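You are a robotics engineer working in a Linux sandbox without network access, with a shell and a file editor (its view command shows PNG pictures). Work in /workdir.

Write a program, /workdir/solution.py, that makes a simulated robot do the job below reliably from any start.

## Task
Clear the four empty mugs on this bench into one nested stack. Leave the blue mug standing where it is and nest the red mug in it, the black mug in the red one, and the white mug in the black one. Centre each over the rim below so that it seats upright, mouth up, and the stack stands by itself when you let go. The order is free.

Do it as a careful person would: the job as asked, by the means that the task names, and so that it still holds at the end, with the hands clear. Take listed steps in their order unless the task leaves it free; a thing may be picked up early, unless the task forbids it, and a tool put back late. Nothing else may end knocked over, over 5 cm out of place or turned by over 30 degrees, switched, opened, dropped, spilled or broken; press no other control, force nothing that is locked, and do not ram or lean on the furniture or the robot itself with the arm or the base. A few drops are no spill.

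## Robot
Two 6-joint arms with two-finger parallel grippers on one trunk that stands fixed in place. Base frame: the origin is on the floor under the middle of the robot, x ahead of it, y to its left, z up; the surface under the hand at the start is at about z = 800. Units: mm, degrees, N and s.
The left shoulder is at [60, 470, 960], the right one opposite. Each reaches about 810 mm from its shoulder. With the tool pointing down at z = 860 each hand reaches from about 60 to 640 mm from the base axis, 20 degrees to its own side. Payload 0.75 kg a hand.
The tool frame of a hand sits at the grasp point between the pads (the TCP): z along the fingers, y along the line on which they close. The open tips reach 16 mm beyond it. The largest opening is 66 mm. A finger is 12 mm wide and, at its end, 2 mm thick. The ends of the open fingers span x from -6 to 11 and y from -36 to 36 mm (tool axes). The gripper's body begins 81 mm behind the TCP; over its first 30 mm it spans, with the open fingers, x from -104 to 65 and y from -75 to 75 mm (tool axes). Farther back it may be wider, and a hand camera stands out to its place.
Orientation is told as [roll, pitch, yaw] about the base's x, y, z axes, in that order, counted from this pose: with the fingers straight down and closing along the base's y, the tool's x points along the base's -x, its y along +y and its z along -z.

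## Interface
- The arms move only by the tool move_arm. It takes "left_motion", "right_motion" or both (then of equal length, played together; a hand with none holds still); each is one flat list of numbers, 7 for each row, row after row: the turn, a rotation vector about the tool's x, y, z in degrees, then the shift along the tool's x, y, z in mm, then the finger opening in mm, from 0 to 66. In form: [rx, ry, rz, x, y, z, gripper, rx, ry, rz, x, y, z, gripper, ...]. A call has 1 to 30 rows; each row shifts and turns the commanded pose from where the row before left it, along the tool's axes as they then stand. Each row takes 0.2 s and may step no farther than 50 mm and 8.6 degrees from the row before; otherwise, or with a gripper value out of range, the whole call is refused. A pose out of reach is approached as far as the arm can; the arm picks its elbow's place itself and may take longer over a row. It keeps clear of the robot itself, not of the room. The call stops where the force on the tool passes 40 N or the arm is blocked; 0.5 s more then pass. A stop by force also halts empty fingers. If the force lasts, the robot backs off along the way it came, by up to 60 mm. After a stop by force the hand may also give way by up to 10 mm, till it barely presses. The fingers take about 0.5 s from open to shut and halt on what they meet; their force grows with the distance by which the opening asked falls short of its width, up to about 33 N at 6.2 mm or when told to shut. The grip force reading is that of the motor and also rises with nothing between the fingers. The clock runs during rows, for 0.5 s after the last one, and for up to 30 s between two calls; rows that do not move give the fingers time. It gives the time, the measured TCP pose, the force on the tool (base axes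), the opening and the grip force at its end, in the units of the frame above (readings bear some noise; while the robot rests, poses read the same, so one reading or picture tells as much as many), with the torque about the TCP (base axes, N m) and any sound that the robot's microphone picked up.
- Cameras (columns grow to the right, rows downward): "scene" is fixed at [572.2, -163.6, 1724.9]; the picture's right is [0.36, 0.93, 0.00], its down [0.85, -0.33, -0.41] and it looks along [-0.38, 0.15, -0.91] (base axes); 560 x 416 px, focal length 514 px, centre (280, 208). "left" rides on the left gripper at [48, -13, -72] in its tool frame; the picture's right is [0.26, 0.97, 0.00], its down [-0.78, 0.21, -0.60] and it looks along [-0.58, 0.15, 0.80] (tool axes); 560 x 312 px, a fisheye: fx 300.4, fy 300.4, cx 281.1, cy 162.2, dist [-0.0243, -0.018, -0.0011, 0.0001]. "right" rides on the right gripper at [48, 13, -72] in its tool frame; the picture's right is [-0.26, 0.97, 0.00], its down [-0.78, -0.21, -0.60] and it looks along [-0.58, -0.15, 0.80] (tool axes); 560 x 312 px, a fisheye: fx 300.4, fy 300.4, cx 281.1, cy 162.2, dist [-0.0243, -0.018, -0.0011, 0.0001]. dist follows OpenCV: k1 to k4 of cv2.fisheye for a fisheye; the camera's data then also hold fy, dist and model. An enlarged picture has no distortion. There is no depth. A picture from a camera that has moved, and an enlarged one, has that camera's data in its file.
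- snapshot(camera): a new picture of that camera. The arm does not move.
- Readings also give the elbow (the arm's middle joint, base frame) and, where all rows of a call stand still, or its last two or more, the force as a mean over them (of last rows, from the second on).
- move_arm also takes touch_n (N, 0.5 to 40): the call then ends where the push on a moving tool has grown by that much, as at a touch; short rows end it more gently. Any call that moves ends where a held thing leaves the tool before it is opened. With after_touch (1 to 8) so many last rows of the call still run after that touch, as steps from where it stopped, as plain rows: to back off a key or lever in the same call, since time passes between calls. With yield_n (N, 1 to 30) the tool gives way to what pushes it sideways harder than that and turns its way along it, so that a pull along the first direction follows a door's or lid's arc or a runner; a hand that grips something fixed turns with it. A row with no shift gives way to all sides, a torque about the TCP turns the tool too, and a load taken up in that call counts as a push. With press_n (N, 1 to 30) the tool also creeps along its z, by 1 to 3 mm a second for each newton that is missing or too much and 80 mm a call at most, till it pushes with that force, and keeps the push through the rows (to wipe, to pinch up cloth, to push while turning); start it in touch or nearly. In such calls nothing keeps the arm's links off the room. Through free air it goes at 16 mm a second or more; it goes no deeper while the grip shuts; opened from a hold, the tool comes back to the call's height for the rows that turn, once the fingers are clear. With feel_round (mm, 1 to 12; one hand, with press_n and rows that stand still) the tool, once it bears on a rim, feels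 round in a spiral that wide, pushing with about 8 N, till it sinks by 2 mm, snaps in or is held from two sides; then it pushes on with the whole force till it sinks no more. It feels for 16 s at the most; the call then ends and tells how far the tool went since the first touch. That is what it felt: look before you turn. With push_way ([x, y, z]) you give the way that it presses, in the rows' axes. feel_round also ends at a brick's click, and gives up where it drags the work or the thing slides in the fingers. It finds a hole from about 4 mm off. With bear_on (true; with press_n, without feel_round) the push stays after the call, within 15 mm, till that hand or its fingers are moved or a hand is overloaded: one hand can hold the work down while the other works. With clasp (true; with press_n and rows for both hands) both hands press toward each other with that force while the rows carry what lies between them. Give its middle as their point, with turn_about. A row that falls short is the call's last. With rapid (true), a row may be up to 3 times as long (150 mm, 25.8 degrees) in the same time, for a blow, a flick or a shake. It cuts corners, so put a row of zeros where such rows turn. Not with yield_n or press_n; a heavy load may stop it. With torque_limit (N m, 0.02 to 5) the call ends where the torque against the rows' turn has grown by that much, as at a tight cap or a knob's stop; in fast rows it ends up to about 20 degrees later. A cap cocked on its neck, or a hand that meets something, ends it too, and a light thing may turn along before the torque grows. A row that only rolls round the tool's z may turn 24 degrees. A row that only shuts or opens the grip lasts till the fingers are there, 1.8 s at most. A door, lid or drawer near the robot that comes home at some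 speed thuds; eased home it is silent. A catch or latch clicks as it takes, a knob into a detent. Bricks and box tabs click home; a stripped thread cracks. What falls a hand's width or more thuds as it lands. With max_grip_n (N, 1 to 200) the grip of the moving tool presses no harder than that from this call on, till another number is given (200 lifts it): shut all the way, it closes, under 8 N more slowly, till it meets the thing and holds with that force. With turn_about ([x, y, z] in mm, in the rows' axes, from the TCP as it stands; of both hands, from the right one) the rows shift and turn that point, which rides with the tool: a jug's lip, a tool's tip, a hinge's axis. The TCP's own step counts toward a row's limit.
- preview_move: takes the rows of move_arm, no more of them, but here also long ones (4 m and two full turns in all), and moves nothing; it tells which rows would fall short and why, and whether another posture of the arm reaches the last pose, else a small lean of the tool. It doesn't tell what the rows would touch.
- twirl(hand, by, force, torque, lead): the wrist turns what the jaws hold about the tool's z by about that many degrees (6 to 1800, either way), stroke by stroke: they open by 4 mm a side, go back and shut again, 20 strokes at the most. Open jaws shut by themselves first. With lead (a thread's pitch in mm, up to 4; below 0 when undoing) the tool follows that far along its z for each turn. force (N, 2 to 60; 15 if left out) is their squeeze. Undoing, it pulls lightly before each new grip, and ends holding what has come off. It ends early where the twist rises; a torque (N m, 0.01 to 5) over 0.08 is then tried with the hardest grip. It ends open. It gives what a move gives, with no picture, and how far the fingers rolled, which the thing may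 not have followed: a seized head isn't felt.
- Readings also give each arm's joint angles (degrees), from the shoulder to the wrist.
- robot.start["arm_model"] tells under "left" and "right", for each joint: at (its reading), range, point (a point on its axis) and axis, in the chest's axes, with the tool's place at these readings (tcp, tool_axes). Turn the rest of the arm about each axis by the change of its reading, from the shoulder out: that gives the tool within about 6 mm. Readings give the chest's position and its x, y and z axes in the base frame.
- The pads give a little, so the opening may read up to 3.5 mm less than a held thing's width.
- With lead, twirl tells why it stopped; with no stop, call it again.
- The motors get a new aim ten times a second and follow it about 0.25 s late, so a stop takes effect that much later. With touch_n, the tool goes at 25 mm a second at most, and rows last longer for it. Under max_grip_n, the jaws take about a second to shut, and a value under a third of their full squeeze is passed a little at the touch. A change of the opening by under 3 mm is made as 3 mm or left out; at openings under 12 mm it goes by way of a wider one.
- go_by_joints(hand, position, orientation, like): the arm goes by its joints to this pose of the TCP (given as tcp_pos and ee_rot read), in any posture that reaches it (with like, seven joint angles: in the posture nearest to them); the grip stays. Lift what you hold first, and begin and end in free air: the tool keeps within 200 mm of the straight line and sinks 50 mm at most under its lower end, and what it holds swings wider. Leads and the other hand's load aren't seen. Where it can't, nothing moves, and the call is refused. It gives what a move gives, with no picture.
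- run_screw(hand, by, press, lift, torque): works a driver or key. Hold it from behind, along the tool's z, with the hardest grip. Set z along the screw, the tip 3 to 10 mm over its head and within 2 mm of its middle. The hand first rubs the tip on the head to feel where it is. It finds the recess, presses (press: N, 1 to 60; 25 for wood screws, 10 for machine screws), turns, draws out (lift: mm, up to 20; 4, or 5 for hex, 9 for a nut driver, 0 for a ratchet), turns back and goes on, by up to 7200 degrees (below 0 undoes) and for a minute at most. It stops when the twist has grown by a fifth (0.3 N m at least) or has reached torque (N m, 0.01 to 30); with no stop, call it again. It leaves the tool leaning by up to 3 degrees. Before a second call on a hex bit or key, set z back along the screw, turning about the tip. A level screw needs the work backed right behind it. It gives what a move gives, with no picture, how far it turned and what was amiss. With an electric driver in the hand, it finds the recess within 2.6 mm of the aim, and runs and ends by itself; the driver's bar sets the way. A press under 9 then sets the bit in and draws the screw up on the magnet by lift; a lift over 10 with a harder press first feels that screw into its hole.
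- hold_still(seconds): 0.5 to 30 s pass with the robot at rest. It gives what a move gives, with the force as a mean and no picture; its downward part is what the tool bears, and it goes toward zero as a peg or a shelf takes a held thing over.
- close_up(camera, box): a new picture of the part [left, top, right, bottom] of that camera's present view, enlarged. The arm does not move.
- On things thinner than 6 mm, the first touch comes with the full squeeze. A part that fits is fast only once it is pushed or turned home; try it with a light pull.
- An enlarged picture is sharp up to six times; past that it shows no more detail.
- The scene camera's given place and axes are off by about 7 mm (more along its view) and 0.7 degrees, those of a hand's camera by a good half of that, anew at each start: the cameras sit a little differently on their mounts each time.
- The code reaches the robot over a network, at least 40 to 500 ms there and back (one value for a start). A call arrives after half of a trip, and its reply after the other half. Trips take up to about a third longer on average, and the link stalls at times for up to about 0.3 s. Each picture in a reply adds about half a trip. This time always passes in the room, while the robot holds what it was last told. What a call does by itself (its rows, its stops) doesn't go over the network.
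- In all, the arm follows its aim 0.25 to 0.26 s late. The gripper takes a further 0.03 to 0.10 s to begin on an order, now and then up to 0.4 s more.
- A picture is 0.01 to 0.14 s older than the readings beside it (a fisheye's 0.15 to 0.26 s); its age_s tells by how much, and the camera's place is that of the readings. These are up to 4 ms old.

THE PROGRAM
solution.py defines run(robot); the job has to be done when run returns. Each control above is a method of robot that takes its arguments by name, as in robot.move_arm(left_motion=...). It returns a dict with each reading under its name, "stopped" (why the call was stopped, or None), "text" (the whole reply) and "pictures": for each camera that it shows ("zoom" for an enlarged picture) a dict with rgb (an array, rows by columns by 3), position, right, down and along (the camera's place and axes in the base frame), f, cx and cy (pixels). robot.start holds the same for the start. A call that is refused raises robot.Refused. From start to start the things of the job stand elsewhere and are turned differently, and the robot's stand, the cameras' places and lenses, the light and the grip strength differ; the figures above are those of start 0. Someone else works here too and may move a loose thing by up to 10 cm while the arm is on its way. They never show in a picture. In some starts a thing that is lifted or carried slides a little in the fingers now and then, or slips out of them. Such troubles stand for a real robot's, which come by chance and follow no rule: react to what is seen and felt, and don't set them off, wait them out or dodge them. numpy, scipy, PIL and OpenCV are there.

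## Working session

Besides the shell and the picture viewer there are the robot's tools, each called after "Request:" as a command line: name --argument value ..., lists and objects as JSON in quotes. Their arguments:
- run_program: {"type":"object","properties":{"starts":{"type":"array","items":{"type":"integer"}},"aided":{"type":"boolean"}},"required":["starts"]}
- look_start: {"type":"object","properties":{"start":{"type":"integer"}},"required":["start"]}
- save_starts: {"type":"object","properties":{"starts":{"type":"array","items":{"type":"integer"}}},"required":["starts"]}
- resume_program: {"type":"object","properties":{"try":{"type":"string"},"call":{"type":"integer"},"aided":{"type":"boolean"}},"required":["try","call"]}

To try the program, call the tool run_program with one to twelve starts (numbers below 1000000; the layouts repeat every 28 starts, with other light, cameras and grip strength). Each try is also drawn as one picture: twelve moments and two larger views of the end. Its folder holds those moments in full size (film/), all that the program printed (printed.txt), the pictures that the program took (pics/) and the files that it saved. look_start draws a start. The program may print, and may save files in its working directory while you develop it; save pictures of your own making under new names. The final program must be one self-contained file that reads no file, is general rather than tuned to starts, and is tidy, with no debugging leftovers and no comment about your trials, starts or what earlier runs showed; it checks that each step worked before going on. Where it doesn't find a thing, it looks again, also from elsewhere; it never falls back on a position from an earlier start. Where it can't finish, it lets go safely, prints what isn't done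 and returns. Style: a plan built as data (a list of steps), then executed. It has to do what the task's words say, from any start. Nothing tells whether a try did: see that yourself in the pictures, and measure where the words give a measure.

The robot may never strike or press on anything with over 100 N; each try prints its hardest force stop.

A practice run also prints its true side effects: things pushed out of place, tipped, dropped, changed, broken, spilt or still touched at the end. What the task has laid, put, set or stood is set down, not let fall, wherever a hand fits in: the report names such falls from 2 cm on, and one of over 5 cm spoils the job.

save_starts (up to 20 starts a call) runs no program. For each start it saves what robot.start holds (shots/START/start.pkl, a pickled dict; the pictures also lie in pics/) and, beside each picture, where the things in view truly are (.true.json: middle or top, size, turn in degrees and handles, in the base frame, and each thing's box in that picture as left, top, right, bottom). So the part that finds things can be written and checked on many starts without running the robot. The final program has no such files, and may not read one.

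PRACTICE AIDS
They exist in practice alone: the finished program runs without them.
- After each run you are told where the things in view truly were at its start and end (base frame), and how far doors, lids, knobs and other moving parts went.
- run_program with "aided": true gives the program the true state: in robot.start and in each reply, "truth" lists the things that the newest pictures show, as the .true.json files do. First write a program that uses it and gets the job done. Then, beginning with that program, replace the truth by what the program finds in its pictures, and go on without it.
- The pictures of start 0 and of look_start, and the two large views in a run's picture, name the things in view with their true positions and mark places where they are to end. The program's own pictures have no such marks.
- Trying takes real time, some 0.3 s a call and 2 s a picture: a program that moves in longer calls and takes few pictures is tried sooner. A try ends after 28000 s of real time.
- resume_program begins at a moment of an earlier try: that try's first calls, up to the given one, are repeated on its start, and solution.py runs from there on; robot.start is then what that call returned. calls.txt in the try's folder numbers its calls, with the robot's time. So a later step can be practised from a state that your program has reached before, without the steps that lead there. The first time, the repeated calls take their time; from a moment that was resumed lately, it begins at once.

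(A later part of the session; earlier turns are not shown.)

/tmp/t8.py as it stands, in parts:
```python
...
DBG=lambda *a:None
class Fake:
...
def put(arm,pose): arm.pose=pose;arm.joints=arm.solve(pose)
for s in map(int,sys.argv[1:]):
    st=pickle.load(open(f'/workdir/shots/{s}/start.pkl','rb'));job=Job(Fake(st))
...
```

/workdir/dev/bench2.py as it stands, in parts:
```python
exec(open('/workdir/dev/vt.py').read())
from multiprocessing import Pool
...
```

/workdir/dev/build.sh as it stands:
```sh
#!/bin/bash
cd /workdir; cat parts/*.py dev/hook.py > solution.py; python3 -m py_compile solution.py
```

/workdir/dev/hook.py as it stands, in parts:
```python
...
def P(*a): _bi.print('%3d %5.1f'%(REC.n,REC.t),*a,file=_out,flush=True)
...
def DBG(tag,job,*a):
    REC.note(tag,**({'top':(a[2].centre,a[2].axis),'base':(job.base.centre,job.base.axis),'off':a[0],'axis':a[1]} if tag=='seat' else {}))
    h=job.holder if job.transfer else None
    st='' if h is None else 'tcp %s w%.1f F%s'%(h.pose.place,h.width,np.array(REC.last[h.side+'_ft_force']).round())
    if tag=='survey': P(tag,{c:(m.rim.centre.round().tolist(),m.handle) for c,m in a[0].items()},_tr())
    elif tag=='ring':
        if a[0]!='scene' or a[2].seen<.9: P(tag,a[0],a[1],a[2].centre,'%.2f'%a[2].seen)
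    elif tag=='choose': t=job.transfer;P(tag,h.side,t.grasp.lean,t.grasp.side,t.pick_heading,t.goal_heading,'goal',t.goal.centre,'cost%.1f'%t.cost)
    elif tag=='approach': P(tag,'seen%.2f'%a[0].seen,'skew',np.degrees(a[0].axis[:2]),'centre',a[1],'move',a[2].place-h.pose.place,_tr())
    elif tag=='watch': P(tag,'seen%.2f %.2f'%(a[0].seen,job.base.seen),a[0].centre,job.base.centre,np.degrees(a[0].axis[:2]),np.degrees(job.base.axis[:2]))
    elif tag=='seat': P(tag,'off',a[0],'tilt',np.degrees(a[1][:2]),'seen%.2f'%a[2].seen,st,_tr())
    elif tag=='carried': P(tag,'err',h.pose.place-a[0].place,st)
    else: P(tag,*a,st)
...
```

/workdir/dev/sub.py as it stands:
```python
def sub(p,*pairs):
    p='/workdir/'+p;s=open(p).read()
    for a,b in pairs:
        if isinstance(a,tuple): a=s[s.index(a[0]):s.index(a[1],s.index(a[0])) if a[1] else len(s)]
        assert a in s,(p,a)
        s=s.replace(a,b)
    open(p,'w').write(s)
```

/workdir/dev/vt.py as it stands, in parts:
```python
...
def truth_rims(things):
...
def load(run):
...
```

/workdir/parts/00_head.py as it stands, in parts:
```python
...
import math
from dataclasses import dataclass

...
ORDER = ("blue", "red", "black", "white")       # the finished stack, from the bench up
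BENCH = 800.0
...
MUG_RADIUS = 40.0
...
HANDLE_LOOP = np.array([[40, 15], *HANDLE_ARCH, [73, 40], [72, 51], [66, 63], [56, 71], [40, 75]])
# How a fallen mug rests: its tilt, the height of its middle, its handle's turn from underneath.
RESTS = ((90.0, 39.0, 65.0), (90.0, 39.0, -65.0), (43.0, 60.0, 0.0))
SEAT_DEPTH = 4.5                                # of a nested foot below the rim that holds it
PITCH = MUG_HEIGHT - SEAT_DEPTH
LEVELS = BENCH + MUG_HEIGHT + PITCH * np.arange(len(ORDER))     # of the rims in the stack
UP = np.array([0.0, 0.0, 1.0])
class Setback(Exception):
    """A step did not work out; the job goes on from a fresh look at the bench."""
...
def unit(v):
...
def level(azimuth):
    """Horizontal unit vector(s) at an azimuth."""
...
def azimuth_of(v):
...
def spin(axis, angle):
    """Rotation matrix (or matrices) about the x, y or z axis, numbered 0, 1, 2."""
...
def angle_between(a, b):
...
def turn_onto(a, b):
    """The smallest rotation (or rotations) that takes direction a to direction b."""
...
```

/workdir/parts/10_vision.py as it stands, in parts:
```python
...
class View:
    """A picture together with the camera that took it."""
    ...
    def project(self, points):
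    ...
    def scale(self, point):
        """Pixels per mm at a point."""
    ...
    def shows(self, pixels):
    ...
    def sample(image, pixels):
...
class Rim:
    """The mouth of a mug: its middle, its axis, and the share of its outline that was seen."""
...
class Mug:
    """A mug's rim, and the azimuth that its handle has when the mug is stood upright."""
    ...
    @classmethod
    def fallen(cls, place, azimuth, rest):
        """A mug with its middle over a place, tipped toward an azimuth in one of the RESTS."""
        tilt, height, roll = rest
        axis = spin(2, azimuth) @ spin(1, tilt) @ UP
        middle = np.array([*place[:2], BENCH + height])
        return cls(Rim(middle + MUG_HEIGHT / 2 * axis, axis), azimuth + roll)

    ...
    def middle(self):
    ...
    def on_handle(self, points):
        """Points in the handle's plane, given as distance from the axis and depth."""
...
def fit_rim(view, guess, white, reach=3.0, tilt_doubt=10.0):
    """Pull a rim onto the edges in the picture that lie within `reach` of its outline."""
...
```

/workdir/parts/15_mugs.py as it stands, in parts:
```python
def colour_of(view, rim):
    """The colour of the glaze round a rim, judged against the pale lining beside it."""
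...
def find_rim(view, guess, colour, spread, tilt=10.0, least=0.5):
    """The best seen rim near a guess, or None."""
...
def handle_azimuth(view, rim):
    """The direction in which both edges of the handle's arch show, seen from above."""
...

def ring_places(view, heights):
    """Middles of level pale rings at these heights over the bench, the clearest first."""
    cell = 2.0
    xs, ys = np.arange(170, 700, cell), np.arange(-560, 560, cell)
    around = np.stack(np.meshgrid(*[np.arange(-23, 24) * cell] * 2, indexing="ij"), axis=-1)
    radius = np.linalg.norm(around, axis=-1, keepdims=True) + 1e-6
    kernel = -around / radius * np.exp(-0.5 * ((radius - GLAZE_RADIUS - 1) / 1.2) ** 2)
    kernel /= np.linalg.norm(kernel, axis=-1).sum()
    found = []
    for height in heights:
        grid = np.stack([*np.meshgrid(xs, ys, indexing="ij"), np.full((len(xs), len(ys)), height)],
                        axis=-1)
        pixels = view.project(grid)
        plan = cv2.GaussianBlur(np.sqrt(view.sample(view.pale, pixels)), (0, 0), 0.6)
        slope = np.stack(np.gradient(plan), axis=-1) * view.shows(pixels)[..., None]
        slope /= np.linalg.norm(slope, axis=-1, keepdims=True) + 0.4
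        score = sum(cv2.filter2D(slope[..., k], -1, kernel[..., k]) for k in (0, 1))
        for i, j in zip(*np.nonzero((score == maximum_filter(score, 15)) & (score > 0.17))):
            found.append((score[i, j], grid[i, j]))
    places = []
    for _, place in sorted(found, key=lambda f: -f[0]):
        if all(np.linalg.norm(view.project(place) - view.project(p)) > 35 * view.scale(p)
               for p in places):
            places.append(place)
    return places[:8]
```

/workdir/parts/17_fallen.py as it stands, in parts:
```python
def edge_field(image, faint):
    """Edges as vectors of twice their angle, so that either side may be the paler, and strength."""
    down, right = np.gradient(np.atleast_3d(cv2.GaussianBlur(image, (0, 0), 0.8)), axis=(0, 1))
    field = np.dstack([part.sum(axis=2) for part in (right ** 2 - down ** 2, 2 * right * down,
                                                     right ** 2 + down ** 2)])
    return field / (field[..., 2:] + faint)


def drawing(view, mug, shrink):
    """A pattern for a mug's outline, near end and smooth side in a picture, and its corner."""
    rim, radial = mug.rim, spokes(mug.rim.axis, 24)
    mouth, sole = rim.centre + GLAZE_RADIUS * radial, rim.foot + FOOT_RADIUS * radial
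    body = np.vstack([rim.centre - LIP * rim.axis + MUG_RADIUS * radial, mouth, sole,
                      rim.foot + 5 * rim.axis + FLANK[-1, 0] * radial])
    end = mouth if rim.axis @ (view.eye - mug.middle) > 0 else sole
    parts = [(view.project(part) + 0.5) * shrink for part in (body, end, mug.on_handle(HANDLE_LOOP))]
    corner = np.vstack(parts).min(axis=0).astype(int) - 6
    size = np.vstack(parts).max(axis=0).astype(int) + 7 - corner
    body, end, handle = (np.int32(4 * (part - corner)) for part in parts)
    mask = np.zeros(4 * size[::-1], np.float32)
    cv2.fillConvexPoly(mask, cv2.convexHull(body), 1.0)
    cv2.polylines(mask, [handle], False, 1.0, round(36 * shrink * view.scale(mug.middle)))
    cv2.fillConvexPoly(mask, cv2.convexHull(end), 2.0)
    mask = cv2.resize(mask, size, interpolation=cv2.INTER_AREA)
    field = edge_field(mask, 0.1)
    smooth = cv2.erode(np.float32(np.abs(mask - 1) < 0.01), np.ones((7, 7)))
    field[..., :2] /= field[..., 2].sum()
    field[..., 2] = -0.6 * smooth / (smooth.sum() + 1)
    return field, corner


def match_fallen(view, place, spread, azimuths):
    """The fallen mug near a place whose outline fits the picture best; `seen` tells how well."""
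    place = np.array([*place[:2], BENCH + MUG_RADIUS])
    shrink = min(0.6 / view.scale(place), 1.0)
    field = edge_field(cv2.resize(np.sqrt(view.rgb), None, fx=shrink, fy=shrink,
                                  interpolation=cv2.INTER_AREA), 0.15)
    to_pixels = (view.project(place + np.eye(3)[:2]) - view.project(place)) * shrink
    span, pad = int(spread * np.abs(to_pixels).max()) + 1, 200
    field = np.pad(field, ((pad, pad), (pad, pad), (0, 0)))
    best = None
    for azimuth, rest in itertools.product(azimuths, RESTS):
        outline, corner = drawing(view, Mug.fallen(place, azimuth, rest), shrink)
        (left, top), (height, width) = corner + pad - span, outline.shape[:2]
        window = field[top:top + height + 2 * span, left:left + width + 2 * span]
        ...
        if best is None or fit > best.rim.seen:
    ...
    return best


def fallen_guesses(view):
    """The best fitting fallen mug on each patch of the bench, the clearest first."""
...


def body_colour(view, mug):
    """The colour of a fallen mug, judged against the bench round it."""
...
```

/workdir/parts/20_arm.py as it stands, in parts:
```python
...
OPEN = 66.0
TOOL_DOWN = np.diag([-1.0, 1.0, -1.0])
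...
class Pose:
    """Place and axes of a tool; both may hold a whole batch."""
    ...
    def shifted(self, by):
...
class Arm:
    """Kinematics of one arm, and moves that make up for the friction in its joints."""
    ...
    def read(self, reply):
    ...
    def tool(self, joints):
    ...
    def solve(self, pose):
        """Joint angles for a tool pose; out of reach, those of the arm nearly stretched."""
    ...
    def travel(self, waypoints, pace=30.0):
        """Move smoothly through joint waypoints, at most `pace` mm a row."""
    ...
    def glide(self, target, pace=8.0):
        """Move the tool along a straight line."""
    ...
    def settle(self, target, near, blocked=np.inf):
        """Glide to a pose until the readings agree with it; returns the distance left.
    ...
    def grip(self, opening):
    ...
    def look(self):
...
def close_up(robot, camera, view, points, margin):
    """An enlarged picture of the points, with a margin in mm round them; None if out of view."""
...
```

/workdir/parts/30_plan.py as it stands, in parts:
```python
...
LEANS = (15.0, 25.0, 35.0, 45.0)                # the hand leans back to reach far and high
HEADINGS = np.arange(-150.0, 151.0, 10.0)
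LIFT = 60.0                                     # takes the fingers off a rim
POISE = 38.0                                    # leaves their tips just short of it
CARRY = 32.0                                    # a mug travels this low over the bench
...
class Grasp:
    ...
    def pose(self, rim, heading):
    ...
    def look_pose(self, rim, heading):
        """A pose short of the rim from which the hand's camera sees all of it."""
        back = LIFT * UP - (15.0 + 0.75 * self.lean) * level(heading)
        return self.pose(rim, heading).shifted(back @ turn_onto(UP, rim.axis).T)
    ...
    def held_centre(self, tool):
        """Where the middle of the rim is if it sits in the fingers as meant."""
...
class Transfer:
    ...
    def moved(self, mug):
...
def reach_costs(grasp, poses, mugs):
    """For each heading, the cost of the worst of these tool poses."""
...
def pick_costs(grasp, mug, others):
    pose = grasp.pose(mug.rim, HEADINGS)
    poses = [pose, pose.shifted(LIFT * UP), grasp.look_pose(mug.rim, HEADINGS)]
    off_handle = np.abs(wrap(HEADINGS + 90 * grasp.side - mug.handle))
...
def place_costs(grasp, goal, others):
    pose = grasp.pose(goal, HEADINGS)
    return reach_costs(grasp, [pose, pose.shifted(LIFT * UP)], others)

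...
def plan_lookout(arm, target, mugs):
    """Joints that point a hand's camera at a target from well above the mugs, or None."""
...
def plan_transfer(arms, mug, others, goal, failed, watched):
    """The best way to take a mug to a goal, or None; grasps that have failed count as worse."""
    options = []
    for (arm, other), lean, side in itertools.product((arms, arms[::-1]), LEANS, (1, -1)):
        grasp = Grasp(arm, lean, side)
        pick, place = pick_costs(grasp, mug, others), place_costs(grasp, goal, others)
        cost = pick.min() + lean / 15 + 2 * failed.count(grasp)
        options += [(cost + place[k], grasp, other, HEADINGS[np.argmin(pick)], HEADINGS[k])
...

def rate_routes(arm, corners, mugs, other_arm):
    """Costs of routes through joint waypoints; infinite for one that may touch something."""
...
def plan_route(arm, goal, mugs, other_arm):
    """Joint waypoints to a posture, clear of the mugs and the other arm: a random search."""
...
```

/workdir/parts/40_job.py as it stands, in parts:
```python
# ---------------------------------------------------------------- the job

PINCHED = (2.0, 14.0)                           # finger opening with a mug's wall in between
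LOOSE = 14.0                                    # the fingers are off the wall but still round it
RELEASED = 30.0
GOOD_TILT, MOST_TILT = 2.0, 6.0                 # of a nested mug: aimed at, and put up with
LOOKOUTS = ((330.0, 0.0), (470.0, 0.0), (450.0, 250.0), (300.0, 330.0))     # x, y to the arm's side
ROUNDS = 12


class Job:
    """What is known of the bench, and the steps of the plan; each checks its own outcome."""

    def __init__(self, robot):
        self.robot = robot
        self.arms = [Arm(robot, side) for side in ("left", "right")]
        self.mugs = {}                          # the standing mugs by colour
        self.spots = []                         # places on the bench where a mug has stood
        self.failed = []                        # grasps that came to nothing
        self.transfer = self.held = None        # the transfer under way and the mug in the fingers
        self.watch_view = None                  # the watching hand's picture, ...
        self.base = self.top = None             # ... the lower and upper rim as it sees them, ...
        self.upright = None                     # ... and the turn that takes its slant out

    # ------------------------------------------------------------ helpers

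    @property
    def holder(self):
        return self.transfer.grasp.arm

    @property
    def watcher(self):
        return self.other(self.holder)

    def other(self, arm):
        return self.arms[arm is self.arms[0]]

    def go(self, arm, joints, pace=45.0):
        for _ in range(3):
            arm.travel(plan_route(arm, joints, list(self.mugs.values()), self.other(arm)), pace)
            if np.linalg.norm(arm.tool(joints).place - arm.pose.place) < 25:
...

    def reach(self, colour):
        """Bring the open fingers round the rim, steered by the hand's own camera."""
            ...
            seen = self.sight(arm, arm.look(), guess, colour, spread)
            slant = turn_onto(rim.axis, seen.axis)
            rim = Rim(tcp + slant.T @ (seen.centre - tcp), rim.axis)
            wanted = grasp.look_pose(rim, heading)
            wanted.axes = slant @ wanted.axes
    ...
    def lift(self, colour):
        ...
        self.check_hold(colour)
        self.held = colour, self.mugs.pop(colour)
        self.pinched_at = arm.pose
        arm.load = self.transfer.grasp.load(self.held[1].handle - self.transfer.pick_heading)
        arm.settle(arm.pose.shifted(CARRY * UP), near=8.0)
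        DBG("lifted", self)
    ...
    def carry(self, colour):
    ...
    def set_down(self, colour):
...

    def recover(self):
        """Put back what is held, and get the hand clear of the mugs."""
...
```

```bash
cd /workdir; cat > /tmp/e.py <<'E'
exec(open('/workdir/dev/sub.py').read())
sub('parts/17_fallen.py',(("def edge_field","def drawing"),'''def edge_field(image, faint):
    """Edges as vectors of twice their angle, so that either side may be the paler one."""
    down, right = np.gradient(np.atleast_3d(cv2.GaussianBlur(image, (0, 0), 0.8)), axis=(0, 1))
    field = np.dstack([(right ** 2 - down ** 2).sum(axis=2), (2 * right * down).sum(axis=2)])
    return field / (np.linalg.norm(field, axis=2, keepdims=True) + faint)


'''),
(("    mask = cv2.resize(mask, size","def match_fallen"),'''    field = edge_field(cv2.resize(mask, size, interpolation=cv2.INTER_AREA), 0.1)
    return field / np.linalg.norm(field, axis=2).sum(), corner


'''),("INTER_AREA), 0.15)","INTER_AREA), 0.04)"),
('''"""A pattern for a mug's outline, near end and smooth side in a picture, and its corner."""''','''"""The edge field of a mug's outline and near end in a shrunken picture, and its corner."""'''),
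(("def fallen_guesses","def body_colour"),'''def changed_places(view, earlier):
    """Places on the bench where something of a mug's size has come or gone between two pictures."""
    now, then = (np.sqrt(cv2.GaussianBlur(v.rgb, (0, 0), 1.0)) for v in (view, earlier))
    grid = bench_grid(BENCH + MUG_RADIUS, 5.0)
    pixels = view.project(grid)
    changed = (view.sample(np.abs(now - then).max(axis=2), pixels) > 1.0) & view.shows(pixels)
    share = cv2.GaussianBlur(np.float32(changed), (0, 0), 5.0)
    return grid[(share == maximum_filter(share, 13)) & (share > 0.3)]


'''))
sub('parts/15_mugs.py',('def ring_places','''def bench_grid(height, cell):
    """Points in rows and columns over the part of the bench where a mug may be."""
    xs, ys = np.meshgrid(np.arange(170, 700, cell), np.arange(-560, 560, cell), indexing="ij")
    return np.dstack([xs, ys, np.full_like(xs, height)])


def ring_places'''),
("    xs, ys = np.arange(170, 700, cell), np.arange(-560, 560, cell)\n",""),
(("        grid = np.stack([*np.meshgrid","        pixels = view.project(grid)"),"        grid = bench_grid(height, cell)\n"))
E
python3 /tmp/e.py; cat > /tmp/g4.py <<'E'
exec(open('/workdir/dev/vt.py').read())
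F=pickle.load(open('/tmp/fallen.pkl','rb'));ims=[]
for o in F:
    v=View(o['now']);z=View(o['zoom']);t=time.time();G=changed_places(v,View(o['before']));tc=np.array(o['truth']['centre'])
    s='%s %s t%d '%(o['name'],o['colour'],o['truth']['tilt'])
    for g in G:
        d=np.linalg.norm((g-tc)[:2]);w=z if d<60 else v
        m=match_fallen(w,g,60.,np.arange(0,360,6));m=match_fallen(w,m.middle,10.,azimuth_of(m.rim.axis)+np.arange(-5,5.1,1))
        s+=' | d%d %.2f %s e%d'%(d,m.rim.seen,body_colour(w,m),np.linalg.norm((m.on_handle([[19,47.5]])[0]-tc)[:2]))
    print(s,'%.1fs'%(time.time()-t))
E
python3 /tmp/g4.py
```

```text
12 white t89  | d113 0.26 black e83 | d19 0.87 white e10 1.0s
12 red t0  | d29 0.56 black e11 0.6s
12 black t89  | d9 0.70 black e9 | d105 0.54 black e97 | d173 0.22 white e173 1.4s
13 white t95  | d52 0.61 white e35 | d123 0.28 black e85 0.9s
13 red t89  | d25 0.85 red e25 | d99 0.18 white e106 1.0s
14 white t89  | d138 0.24 black e103 | d11 0.90 white e17 1.1s
14 red t89  | d146 0.21 black e83 | d19 0.79 red e17 1.2s
14 black t89  | d149 0.26 black e200 | d14 0.74 black e13 1.1s
18 white t46  | d17 0.82 white e11 0.6s
18 red t89  | d8 0.72 red e9 | d116 0.32 red e39 1.1s
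18 black t89  | d7 0.77 black e4 0.6s
19 white t0  | d27 0.63 black e32 0.7s
19 red t0  | d44 0.50 black e19 0.8s
```

```bash
cd /workdir; cat > /tmp/e.py <<'E'
exec(open('/workdir/dev/sub.py').read())
sub('parts/00_head.py',(("# How a fallen mug rests","SEAT_DEPTH = "),'''# How a mug can come to rest: its tilt, the height of its middle, its handle's turn from underneath.
RESTS = ((0.0, 47.5, 0.0), (43.0, 60.0, 0.0), (90.0, 39.0, 65.0), (90.0, 39.0, -65.0))
FALLEN = 20.0                                   # a mug tilted by more than this is not standing
'''))
sub('parts/10_vision.py',("def fallen(cls","def resting(cls"))
sub('parts/17_fallen.py',("Mug.fallen(","Mug.resting("),("def match_fallen","def match_rest"),
('"""The fallen mug near a place whose outline fits the picture best; `seen` tells how well."""','"""The resting mug near a place that fits the picture best; `seen` tells how well."""'))
sub('parts/30_plan.py',
("HEADINGS = np.arange(-150.0, 151.0, 10.0)","RIGHTING_LEANS = (-55.0, -45.0, -30.0, 30.0, 45.0, 55.0)        # for a fallen mug\nHEADINGS = np.arange(-180.0, 180.0, 10.0)"),
("        back = LIFT * UP - (15.0 + 0.75 * self.lean) * level(heading)","        back = LIFT * UP - np.interp(self.lean, (-55, 15, 55), (-62, 26, 56)) * level(heading)"),
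("    poses = [pose, pose.shifted(LIFT * UP), grasp.look_pose(mug.rim, HEADINGS)]","    poses = [pose, pose.shifted(LIFT * UP), pose.shifted(POISE * mug.rim.axis),\n             grasp.look_pose(mug.rim, HEADINGS)]"),
('''    return reach_costs(grasp, [pose, pose.shifted(LIFT * UP)], others)''','''    crept = replace(grasp, lean=0.8 * grasp.lean)       # a held mug turns toward the fingers
    return reach_costs(grasp, [pose, pose.shifted(LIFT * UP), crept.pose(goal, HEADINGS)], others)'''),
("    for (arm, other), lean, side in itertools.product((arms, arms[::-1]), LEANS, (1, -1)):","    leans = RIGHTING_LEANS if mug.tilt > FALLEN else LEANS\n    for (arm, other), lean, side in itertools.product((arms, arms[::-1]), leans, (1, -1)):"),
("lean / 15 + 2","abs(lean) / 15 + 2"))
sub('parts/00_head.py',("import dataclass","import dataclass, replace"))
s=open('/workdir/parts/40_job.py').read()
steps=s[s.index("    def reach(self"):s.index("    def recover(self")]
open('/workdir/parts/35_bench.py','w').write('''# ---------------------------------------------------------------- the bench

LOOKOUTS = ((330.0, 0.0), (470.0, 0.0), (450.0, 250.0), (300.0, 330.0))     # x, y to the arm's side
MOST_SLANT = 8.0                                # between a hand's true and its read orientation
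MOST_TILT = 6.0                                 # of a mug that counts as seated upright


class Bench:
    """What is known of the mugs, and the ways to look for them and to move among them."""

    def __init__(self, robot):
        self.robot = robot
        self.arms = [Arm(robot, side) for side in ("left", "right")]
        self.mugs = {}                          # by colour, without the one that is held
        self.spots = []                         # places on the bench where a mug has stood
        self.all_standing = None                # the last scene picture in which none had fallen

    def other(self, arm):
        return self.arms[arm is self.arms[0]]

    def go(self, arm, joints, pace=45.0):
        """Take an arm to a posture along a clear route."""
        for _ in range(3):
            arm.travel(plan_route(arm, joints, list(self.mugs.values()), self.other(arm)), pace)
            if np.linalg.norm(arm.tool(joints).place - arm.pose.place) < 30:
                return
        raise Setback(f"the {arm.side} arm does not get to its place")

    def park(self, *arms):
        for arm in arms:
            place = np.array([250.0, 1.1 * arm.shoulder[1], 1120.0])
            if np.linalg.norm(arm.pose.place - place) > 40:
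                arm.opening = OPEN
                self.go(arm, arm.solve(Pose(place, spin(1, -20.0) @ TOOL_DOWN)))

    def nested(self):
        """How many mugs, from the blue one up, stand in the stack as they should."""
        for storey, colour in enumerate(ORDER):
            mug = self.mugs.get(colour)
            if mug is None or mug.storey != storey or mug.tilt > MOST_TILT:
                return storey
        return len(ORDER)

    def standing_in(self, camera, view):
        """The standing mugs whose rims a picture shows, by colour."""
        found = {}
        heights = LEVELS if camera == "scene" else (LEVELS[:, None] + [-20, 0, 20]).ravel()
        for place in ring_places(view, heights):
            rim = fit_rim(view, Rim(place, UP), white=False, tilt_doubt=3.0)
            zoom = rim.seen > 0.5 and close_up(self.robot, camera, view, rim.centre - 20 * UP, 95.0)
            if not zoom:
                continue
            colour = colour_of(zoom, rim)
            rim = fit_rim(zoom, rim, colour == "white")
            DBG("ring", self, camera, colour, rim)
            slant = np.eye(3) if camera == "scene" else turn_onto(rim.axis, UP)
            ray = slant @ (rim.centre - zoom.eye)
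            height = LEVELS[np.argmin(np.abs(LEVELS - zoom.eye[2] - ray[2]))]
            if (rim.seen > 0.7 and angle_between(rim.axis, UP) < FALLEN
                    and abs(zoom.eye[2] + ray[2] - height) < 35):
                centre = zoom.eye + ray * (height - zoom.eye[2]) / ray[2]
                found.setdefault(colour, Mug(Rim(centre, UP), handle_azimuth(zoom, rim)))
        return found

    def fallen_in(self, view, standing):
        """The fallen mugs in a scene picture, by colour; one may have been taken for standing."""
        found = {}
        for place in changed_places(view, self.all_standing):
            zoom = close_up(self.robot, "scene", view, place, 140.0)
            mug = match_rest(zoom, place, 60.0, np.arange(0.0, 360.0, 6.0))
            mug = match_rest(zoom, mug.middle, 10.0, azimuth_of(mug.rim.axis) + np.arange(-5, 6))
            DBG("rest", self, mug.middle, mug.tilt, azimuth_of(mug.rim.axis), mug.rim.seen)
            if mug.rim.seen < 0.55 or mug.tilt < FALLEN:
                continue
            same = [colour for colour, other in standing.items() if np.linalg.norm(
                view.project(other.middle) - view.project(mug.middle)) < 50 * view.scale(place)]
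            if any(standing[colour].storey or colour == ORDER[0] for colour in same):
                continue
            colours = same or [colour for colour in ORDER if colour not in standing]
            if len(colours) > 1:
                colours = [colour for colour in colours if colour == body_colour(zoom, mug)]
            for colour in colours:
                if colour not in found or mug.rim.seen > found[colour].rim.seen:
                    found[colour] = mug
        return found

    def with_stack(self, found):
        """The mugs found on the bench, and the stack if its top is where the known one allows."""
        mugs = {colour: mug for colour, mug in found.items() if not mug.storey}
        for colour, top in found.items():
            under = ORDER[:top.storey]
            known = [self.mugs.get(name) for name in under]
            if not under or any(name in found or mug is None or mug.storey != storey
                                for storey, (name, mug) in enumerate(zip(under, known))):
                continue
            shift = (top.rim.centre - known[-1].rim.centre) * [1, 1, 0]
            if np.linalg.norm(shift) > 130:
                continue
            shift *= np.linalg.norm(shift) > MUG_RADIUS     # the whole stack has been moved
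            for name, mug in zip(under, known):
                mugs[name] = Mug(Rim(mug.rim.centre + shift, mug.rim.axis), mug.handle)
            if colour in self.mugs and self.mugs[colour].storey == top.storey:
                top.rim.axis = self.mugs[colour].rim.axis
            mugs[colour] = top
        return mugs

    def hand_views(self):
        """Pictures of the bench from the hands' cameras, from one lookout after another."""
        for arm in self.arms:
            for x, y in LOOKOUTS:
                target = np.array([x, math.copysign(y, arm.shoulder[1]), LEVELS[0]])
                posture = plan_lookout(arm, target, list(self.mugs.values()))
                if posture is not None:
                    self.go(arm, posture)
                    yield arm.side, arm.look()
            self.park(arm)

    def survey(self):
        """Find all mugs with the scene camera, else with the hands' cameras as well."""
        self.park(*self.arms)
        scene = View(self.robot.snapshot(camera="scene")["pictures"]["scene"])
        found = self.standing_in("scene", scene)
        if self.all_standing is not None:
            found |= self.fallen_in(scene, self.with_stack(found))
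        views = self.hand_views()
        while len(mugs := self.with_stack(found)) < len(ORDER) and (view := next(views, None)):
            self.mugs |= mugs
            found = self.standing_in(*view) | found
        DBG("survey", self, found)
        self.mugs |= mugs
        self.park(*self.arms)
        missing = [colour for colour in ORDER if colour not in mugs]
        for colour in set(missing) - set(ORDER[:1]):
            self.mugs.pop(colour, None)
        if missing:
            raise Setback(f"the {' and the '.join(missing)} mug cannot be found")
        self.spots += [mug.rim.centre for mug in mugs.values() if mug.tilt < FALLEN]
        if all(mug.tilt < FALLEN for mug in mugs.values()):
            self.all_standing = scene


''')
open('/workdir/parts/40_job.py','w').write('''# ---------------------------------------------------------------- the job

PINCHED = (2.0, 16.0)                           # finger opening with a mug's wall in between
LOOSE = 16.0                                    # the fingers are off the wall but still round it
RELEASED = 30.0
GOOD_TILT = 2.0                                 # a nested mug that leans more is seated anew
ROUNDS = 12

# The steps that take a mug into the stack, and those that stand it on a free spot of the bench.
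NEST = ("choose_nesting", "reach", "lift", "carry", "watch", "seat", "withdraw", "inspect", "review")
SHIFT = ("choose_spot", "reach", "lift", "carry", "set_down", "withdraw", "review")


class Job(Bench):
    """The plan and its steps; each step checks its own outcome."""

    def __init__(self, robot):
        super().__init__(robot)
        self.failed = []                        # grasps that came to nothing
        self.transfer = self.held = None        # the transfer under way and the mug in the fingers
        self.watch_view = None                  # the watching hand's picture, ...
        self.base = self.top = None             # ... the lower and upper rim as it sees them, ...
        self.upright = None                     # ... and the turn that takes its slant out

    def plan(self):
        """All that is left to do, as a list of (step, colour)."""
        left = ORDER[self.nested():]
        astray = [colour for colour in left
                  if self.mugs[colour].storey or self.mugs[colour].tilt > FALLEN]
        astray.sort(key=lambda colour: -self.mugs[colour].storey)
        steps = [(step, colour) for colour in astray for step in SHIFT]
        for colour in left:
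            if colour != ORDER[0]:
                direct = astray or self.nesting(colour, self.mugs[colour], watched=True)
                steps += [(step, colour) for step in (NEST if direct else SHIFT + NEST)]
        return steps

    # ------------------------------------------------------------ helpers

    @property
    def holder(self):
        return self.transfer.grasp.arm

    @property
    def watcher(self):
        return self.other(self.holder)

    def nesting(self, colour, mug, watched):
        """The transfer that nests a mug when its turn has come, or None."""
        storey, stack = ORDER.index(colour), []
        for k, name in enumerate(ORDER[:storey + 1]):
            if k < max(self.nested(), 1):
                stack.append(self.mugs[name])
            else:
                below = stack[-1].rim
                rim = Rim(below.centre + PITCH * unit(below.axis + UP), UP)
                stack.append(Mug(rim, self.mugs[name].handle))
        others = stack[:-1] + [self.mugs[name] for name in ORDER[storey + 1:]]
        return plan_transfer(self.arms, mug, others, stack[-1].rim, self.failed, watched)

    def sight(self, arm, view, guess, colour, spread, tilt=10.0):
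        """Measure a rim near a guess in an enlarged picture of a hand's camera."""
        zoom = close_up(self.robot, arm.side, view, guess.centre, MUG_RADIUS + spread + 12)
        rim = find_rim(zoom, guess, colour, spread, tilt)
        if rim is None:
            raise Setback(f"the {colour} mug is not where it should be")
        return rim

    def check_hold(self, colour):
        if not PINCHED[0] < self.holder.width < PINCHED[1]:
            raise Setback(f"the {colour} mug is not in the fingers")

    def misfit(self, colour, spread, tilt):
        """Look at the upper mug: offset of its foot from the seat, and its axis."""
        self.top = self.sight(self.watcher, self.watch_view, self.top, colour, spread, tilt)
        offset = self.upright @ (self.top.foot - self.base.centre + SEAT_DEPTH * self.base.axis)
        DBG("seat", self, offset, self.upright @ self.top.axis, self.top)
        return offset, self.upright @ self.top.axis

    # ------------------------------------------------------------ steps

    def choose_nesting(self, colour):
        mug = self.mugs[colour]
        if self.nested() != ORDER.index(colour) or any(
                self.mugs[name].storey or self.mugs[name].tilt > FALLEN
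                for name in ORDER[self.nested():]):
            raise Setback("the mugs no longer stand as planned")
        self.transfer = self.nesting(colour, mug, watched=True)
        if self.transfer is None:
            raise Setback(f"the {colour} mug has to stand elsewhere first")
        DBG("choose", self)

    def choose_spot(self, colour):
        """Choose a free spot on the bench from where the mug can be taken to the stack."""
        mug = self.mugs[colour]
        others = [other for other in self.mugs.values() if other is not mug]
        options = []
        for spot in free_spots(self.arms, self.spots, others):
            shift = plan_transfer(self.arms, mug, others, spot, self.failed, watched=False)
            if shift:
                onward = colour != ORDER[0] and self.nesting(colour, shift.moved(mug), False)
                options.append((shift.cost + (onward.cost if onward else 50.0)
                                + np.linalg.norm(spot.centre - mug.rim.centre) / 100, shift))
        if not options:
            raise Setback(f"the {colour} mug is out of reach")
        self.transfer = min(options, key=lambda option: option[0])[1]
        DBG("choose", self)

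'''+steps+'''    def review(self, colour):
        """Look over the whole bench and see that the mug stands where it was put."""
        storey = self.mugs[colour].storey
        self.transfer, self.failed = None, []
        self.survey()
        if self.mugs[colour].storey != storey or self.mugs[colour].tilt > FALLEN:
            raise Setback(f"the {colour} mug has not stayed where it was put")

    def recover(self):
        """After a setback: stand a held mug on the bench and get the hand clear of the mugs."""
        if self.transfer is None:
            return
        arm, transfer = self.holder, self.transfer
        if self.held and PINCHED[0] < arm.width < PINCHED[1]:
            colour, mug = self.held
            if transfer.watch_posture is not None:
                self.transfer = replace(transfer, goal=mug.rim, goal_heading=transfer.pick_heading,
                                        watch_posture=None)
            self.park(self.watcher)
            self.carry(colour)
            self.set_down(colour)
        else:
            arm.load, self.held = (), None
            arm.grip(RELEASED)
        self.failed.append(transfer.grasp)
        self.transfer = None
        arm.glide(arm.pose.shifted(LIFT * unit(UP - arm.pose.axes[:, 2])))


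def run(robot):
    job = Job(robot)
    setbacks = []
    while len(setbacks) < ROUNDS and setbacks[-3:] != setbacks[-1:] * 3 or not setbacks:
        try:
            job.recover()
            job.survey()
            for step, colour in job.plan():
                getattr(job, step)(colour)
            if job.nested() == len(ORDER):
                print("The four mugs stand in one stack.")
                return
            raise Setback("the stack has changed")
        except (Setback, robot.Refused) as setback:
            print(f"Setback: {setback}.")
            DBG("SETBACK", job, setback)
            setbacks.append(str(setback))
    try:
        job.recover()
        job.park(*job.arms)
    except (Setback, robot.Refused) as setback:
        print(f"The hands could not be cleared: {setback}.")
    print(f"Not done: the {' and the '.join(ORDER[max(job.nested(), 1):])} mug not nested.")
''')
sub('parts/30_plan.py',("def rate_routes",'''def free_spots(arms, spots, mugs):
    """Rims of a mug on free places between known spots, those that both arms reach best first."""
    places = np.concatenate([np.linspace(a, b, 9)[:, :2] for a in spots for b in spots])
    places = np.unique(np.round(places / 20) * 20, axis=0)
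    free = np.min([np.linalg.norm(places - mug.middle[:2], axis=1) for mug in mugs], axis=0)
    far = np.max([np.linalg.norm(places - arm.shoulder[:2], axis=1) for arm in arms], axis=0)
    chosen = []
    for k in np.argsort(far - np.minimum(free, 160)):
        if free[k] > 125 and all(np.linalg.norm(places[k] - place) > 35 for place in chosen):
            chosen.append(places[k])
    return [Rim(np.array([*place, LEVELS[0]]), UP) for place in chosen[:16]]


def rate_routes'''))
sub('parts/40_job.py',
("            slant = turn_onto(rim.axis, seen.axis)\n            rim = Rim(tcp + slant.T @ (seen.centre - tcp), rim.axis)\n",
'''            # Up to a limit, a rim that looks tilted tells how the hand is slanted.
            share = MOST_SLANT / max(angle_between(rim.axis, seen.axis), MOST_SLANT)
            slant = turn_onto(rim.axis, unit(rim.axis + share * (seen.axis - rim.axis)))
            rim = Rim(tcp + slant.T @ (seen.centre - tcp), slant.T @ seen.axis)
'''),
("        self.pinched_at = arm.pose\n",""),
("        self.held = colour, self.mugs.pop(colour)\n","        rim = Rim(self.transfer.grasp.held_centre(arm.pose), UP)\n        self.held = colour, replace(self.mugs.pop(colour), rim=rim)\n"),
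("        arm.settle(arm.pose.shifted(CARRY * UP), near=8.0)","        rise = CARRY + max(LEVELS[0] - rim.centre[2], 0.0)\n        arm.settle(arm.pose.shifted(rise * UP), near=8.0)"))
sub('dev/hook.py',("h=job.holder if job.transfer else None","h=job.holder if getattr(job,'transfer',None) else None"),
("{c:(m.rim.centre.round().tolist(),m.handle) for c,m in a[0].items()}","' '.join('%s %s h%d t%d'%(c,m.rim.centre.round().astype(int),m.handle,m.tilt) for c,m in a[0].items())"))
E
python3 /tmp/e.py; cat > dev/plantest.py <<'E'
exec(open('/tmp/t8.py').read().split('for s in map')[0])
from multiprocessing import Pool
def sim(job):
    o='';folds=[]
    for step,c in job.plan():
        if not step.startswith('choose'): continue
        getattr(job,step)(c);t=job.transfer;g=t.grasp;a=g.arm;m=job.mugs[c]
        o+=' | %s%s%d%+d c%.0f f%d/%d'%('' if step=='choose_nesting' else 'SHIFT%s '%t.goal.centre[:2].astype(int),g.arm.side[0],g.lean,g.side,t.cost,a.solve(g.pose(m.rim,t.pick_heading))[2],a.solve(g.pose(t.goal,t.goal_heading))[2])
        job.out=o;a.opening=42;job.go(a,a.solve(g.look_pose(m.rim,t.pick_heading)))
        put(a,g.pose(m.rim,t.pick_heading).shifted((CARRY+max(LEVELS[0]-m.rim.centre[2],0))*UP));job.mugs.pop(c);a.opening=0;a.load=g.load(m.handle-t.pick_heading);a.width=5
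        job.carry(c)
        if t.watch_posture is not None: job.go(job.watcher,t.watch_posture)
        a.load=();a.opening=30;put(a,g.pose(t.goal,t.goal_heading).shifted(LIFT*UP));job.mugs[c]=t.moved(m);job.park(*job.arms)
        if FALL: break
    return o
def one(s):
    global job,GAP,LOW
    st=pickle.load(open(f'/workdir/shots/{s%28}/start.pkl','rb'));job=Job(Fake(st));job.out=''
    T=truth_rims(json.load(open(f'/workdir/shots/{s%28}/pics/000_scene.true.json'))['things'])
    t0=time.time();GAP=[];LOW=[];job.park(*job.arms)
    job.mugs={c:Mug(Rim(t[0],UP),t[1]) for c,t in zip(C,T)};job.spots=[m.rim.centre for m in job.mugs.values()];pre=''
    if FALL:
        rng=np.random.default_rng(s);k=rng.integers(1,4)
        for i in range(1,k): job.mugs[ORDER[i]]=Mug(Rim(job.mugs['blue'].rim.centre+i*PITCH*UP,UP),rng.uniform(0,360))
        while True:
            m=Mug.resting(job.mugs[ORDER[k]].middle+rng.normal(0,55,3),rng.uniform(0,360),RESTS[rng.integers(1,4)])
            if 260<m.middle[0]<540 and min(np.linalg.norm((m.middle-o.middle)[:2]) for c,o in job.mugs.items() if c!=ORDER[k])>105: break
        job.mugs[ORDER[k]]=m;pre='%s %s t%d az%d'%(ORDER[k],m.middle[:2].astype(int),m.tilt,azimuth_of(m.rim.axis))
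    try: o=sim(job)
    except Setback as e: o=job.out+' !!!'+str(e)
    return '%d %s%s gap%s %.0fs'%(s,pre,o,np.min(GAP,0).round().astype(int),time.time()-t0)
FALL=sys.argv[1]=='fall'
with Pool(2) as P: print('\n'.join(P.map(one,range(int(sys.argv[2]),int(sys.argv[3])),1)))
E
cp /tmp/t8.py dev/t8.py; sed -i 's#/tmp/t8.py#/workdir/dev/t8.py#' dev/plantest.py; python3 dev/plantest.py up 0 28
```

```text
0  | l35+1 c7 f85/68 | r25-1 c7 f79/85 | r35-1 c7 f117/75 gap[32 75] 21s
1  | l25+1 c6 f102/80 | l35-1 c7 f78/74 | r45+1 c9 f112/67 gap[32 73] 18s
2  | l15+1 c6 f118/72 | r35-1 c9 f59/68 | SHIFT[500 -40] r25-1 c3 f103/67 | l45+1 c13 f53/71 gap[25 77] 21s
3  | l35+1 c7 f98/71 | l45-1 c9 f66/69 | r45-1 c8 f110/85 gap[33 93] 22s
4  | l15+1 c5 f113/92 | l35+1 c8 f68/96 | SHIFT[ 360 -100] r15-1 c1 f100/99 | l45-1 c9 f56/88 gap[32 79] 24s
5  | l15+1 c6 f97/75 | l35+1 c8 f62/80 | r45-1 c8 f95/70 gap[32 77] 22s
6  | r25-1 c6 f73/100 | r25-1 c7 f71/95 | r25-1 c7 f121/77 gap[32 84] 13s
7  | l15+1 c6 f129/82 | l25+1 c7 f77/77 | SHIFT[460   0] r35-1 c5 f87/66 | l45+1 c10 f60/80 gap[23 78] 18s
8  | l35+1 c7 f124/70 | l45-1 c8 f105/68 | r45-1 c8 f114/73 gap[33 85] 17s
9  | l25+1 c6 f98/65 | r25-1 c6 f78/91 | r35-1 c7 f121/81 gap[32 85] 25s
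10  | l15+1 c5 f108/102 | l25+1 c6 f74/98 | SHIFT[400  20] r15-1 c2 f103/62 | l35+1 c8 f68/88 gap[17 72] 19s
11  | l35+1 c7 f105/70 | l45-1 c8 f91/68 | r45+1 c9 f107/69 gap[33 74] 14s
12  | l25+1 c6 f95/67 | r25-1 c7 f67/86 | r35+1 c8 f118/78 gap[32 61] 19s
13  | l25+1 c6 f93/77 | l35+1 c7 f70/73 | r45-1 c8 f121/82 gap[32 59] 21s
14  | l25+1 c6 f112/72 | r15+1 c6 f71/81 | r35-1 c7 f111/81 gap[32 92] 24s
15  | l25+1 c6 f85/69 | r45-1 c11 f69/84 | r45+1 c9 f108/69 gap[32 95] 19s
16  | SHIFT[340  80] l15+1 c1 f110/95 | r25+1 c7 f66/96 | r45+1 c10 f60/97 | r35-1 c8 f135/77 gap[-3 54] 11s
17  | l35+1 c7 f97/70 | l45+1 c8 f88/69 | r35+1 c7 f118/83 gap[33 65] 18s
18  | l25+1 c7 f108/63 | l45+1 c8 f78/73 | r45-1 c8 f105/77 gap[32 81] 19s
19  | l25+1 c6 f115/76 | l35+1 c7 f71/73 | r45+1 c8 f103/80 gap[32 85] 22s
20  | l25+1 c7 f98/63 | r15-1 c6 f80/79 | r35-1 c7 f107/78 gap[32 95] 24s
21  | l35+1 c7 f99/68 | l45-1 c9 f69/67 | r45-1 c8 f108/77 gap[33 35] 15s
22  | l25+1 c6 f96/74 | r25-1 c6 f83/80 | r45-1 c7 f107/83 gap[32 93] 21s
23  | l25+1 c6 f127/76 | r25-1 c7 f67/75 | r45-1 c7 f97/78 gap[32 94] 22s
24  | l25+1 c6 f113/69 | l45-1 c7 f96/78 | r45-1 c7 f101/83 gap[32 93] 18s
25  | l25+1 c6 f106/70 | r35-1 c9 f65/81 | r45-1 c8 f104/74 gap[32 57] 19s
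26  | r15+1 c6 f71/102 | r25-1 c6 f71/96 | r25-1 c7 f114/76 gap[32 94] 24s
27  | l15+1 c6 f131/86 | r45+1 c8 f78/76 | SHIFT[ 360 -140] r15-1 c1 f112/97 | l45-1 c10 f55/83 gap[27 79] 21s
```

```bash
cd /workdir; ls; ls parts dev; wc -l parts/*
```

```text
__pycache__
dev
parts
pics
runs
shots
solution.py
start0
dev:
bench.py
bench2.py
build.sh
ctx.sh
drop.py
fails.py
hook.py
kin_test.py
mkbench.py
mkbench2.py
mont.py
pics.py
plantest.py
probe_base.py
replay.py
sub.py
t8.py
vt.py

parts:
00_head.py
10_vision.py
15_mugs.py
17_fallen.py
20_arm.py
30_plan.py
35_bench.py
40_job.py
   94 parts/00_head.py
  211 parts/10_vision.py
   89 parts/15_mugs.py
   72 parts/17_fallen.py
  237 parts/20_arm.py
  273 parts/30_plan.py
  141 parts/35_bench.py
  291 parts/40_job.py
 1408 total
```

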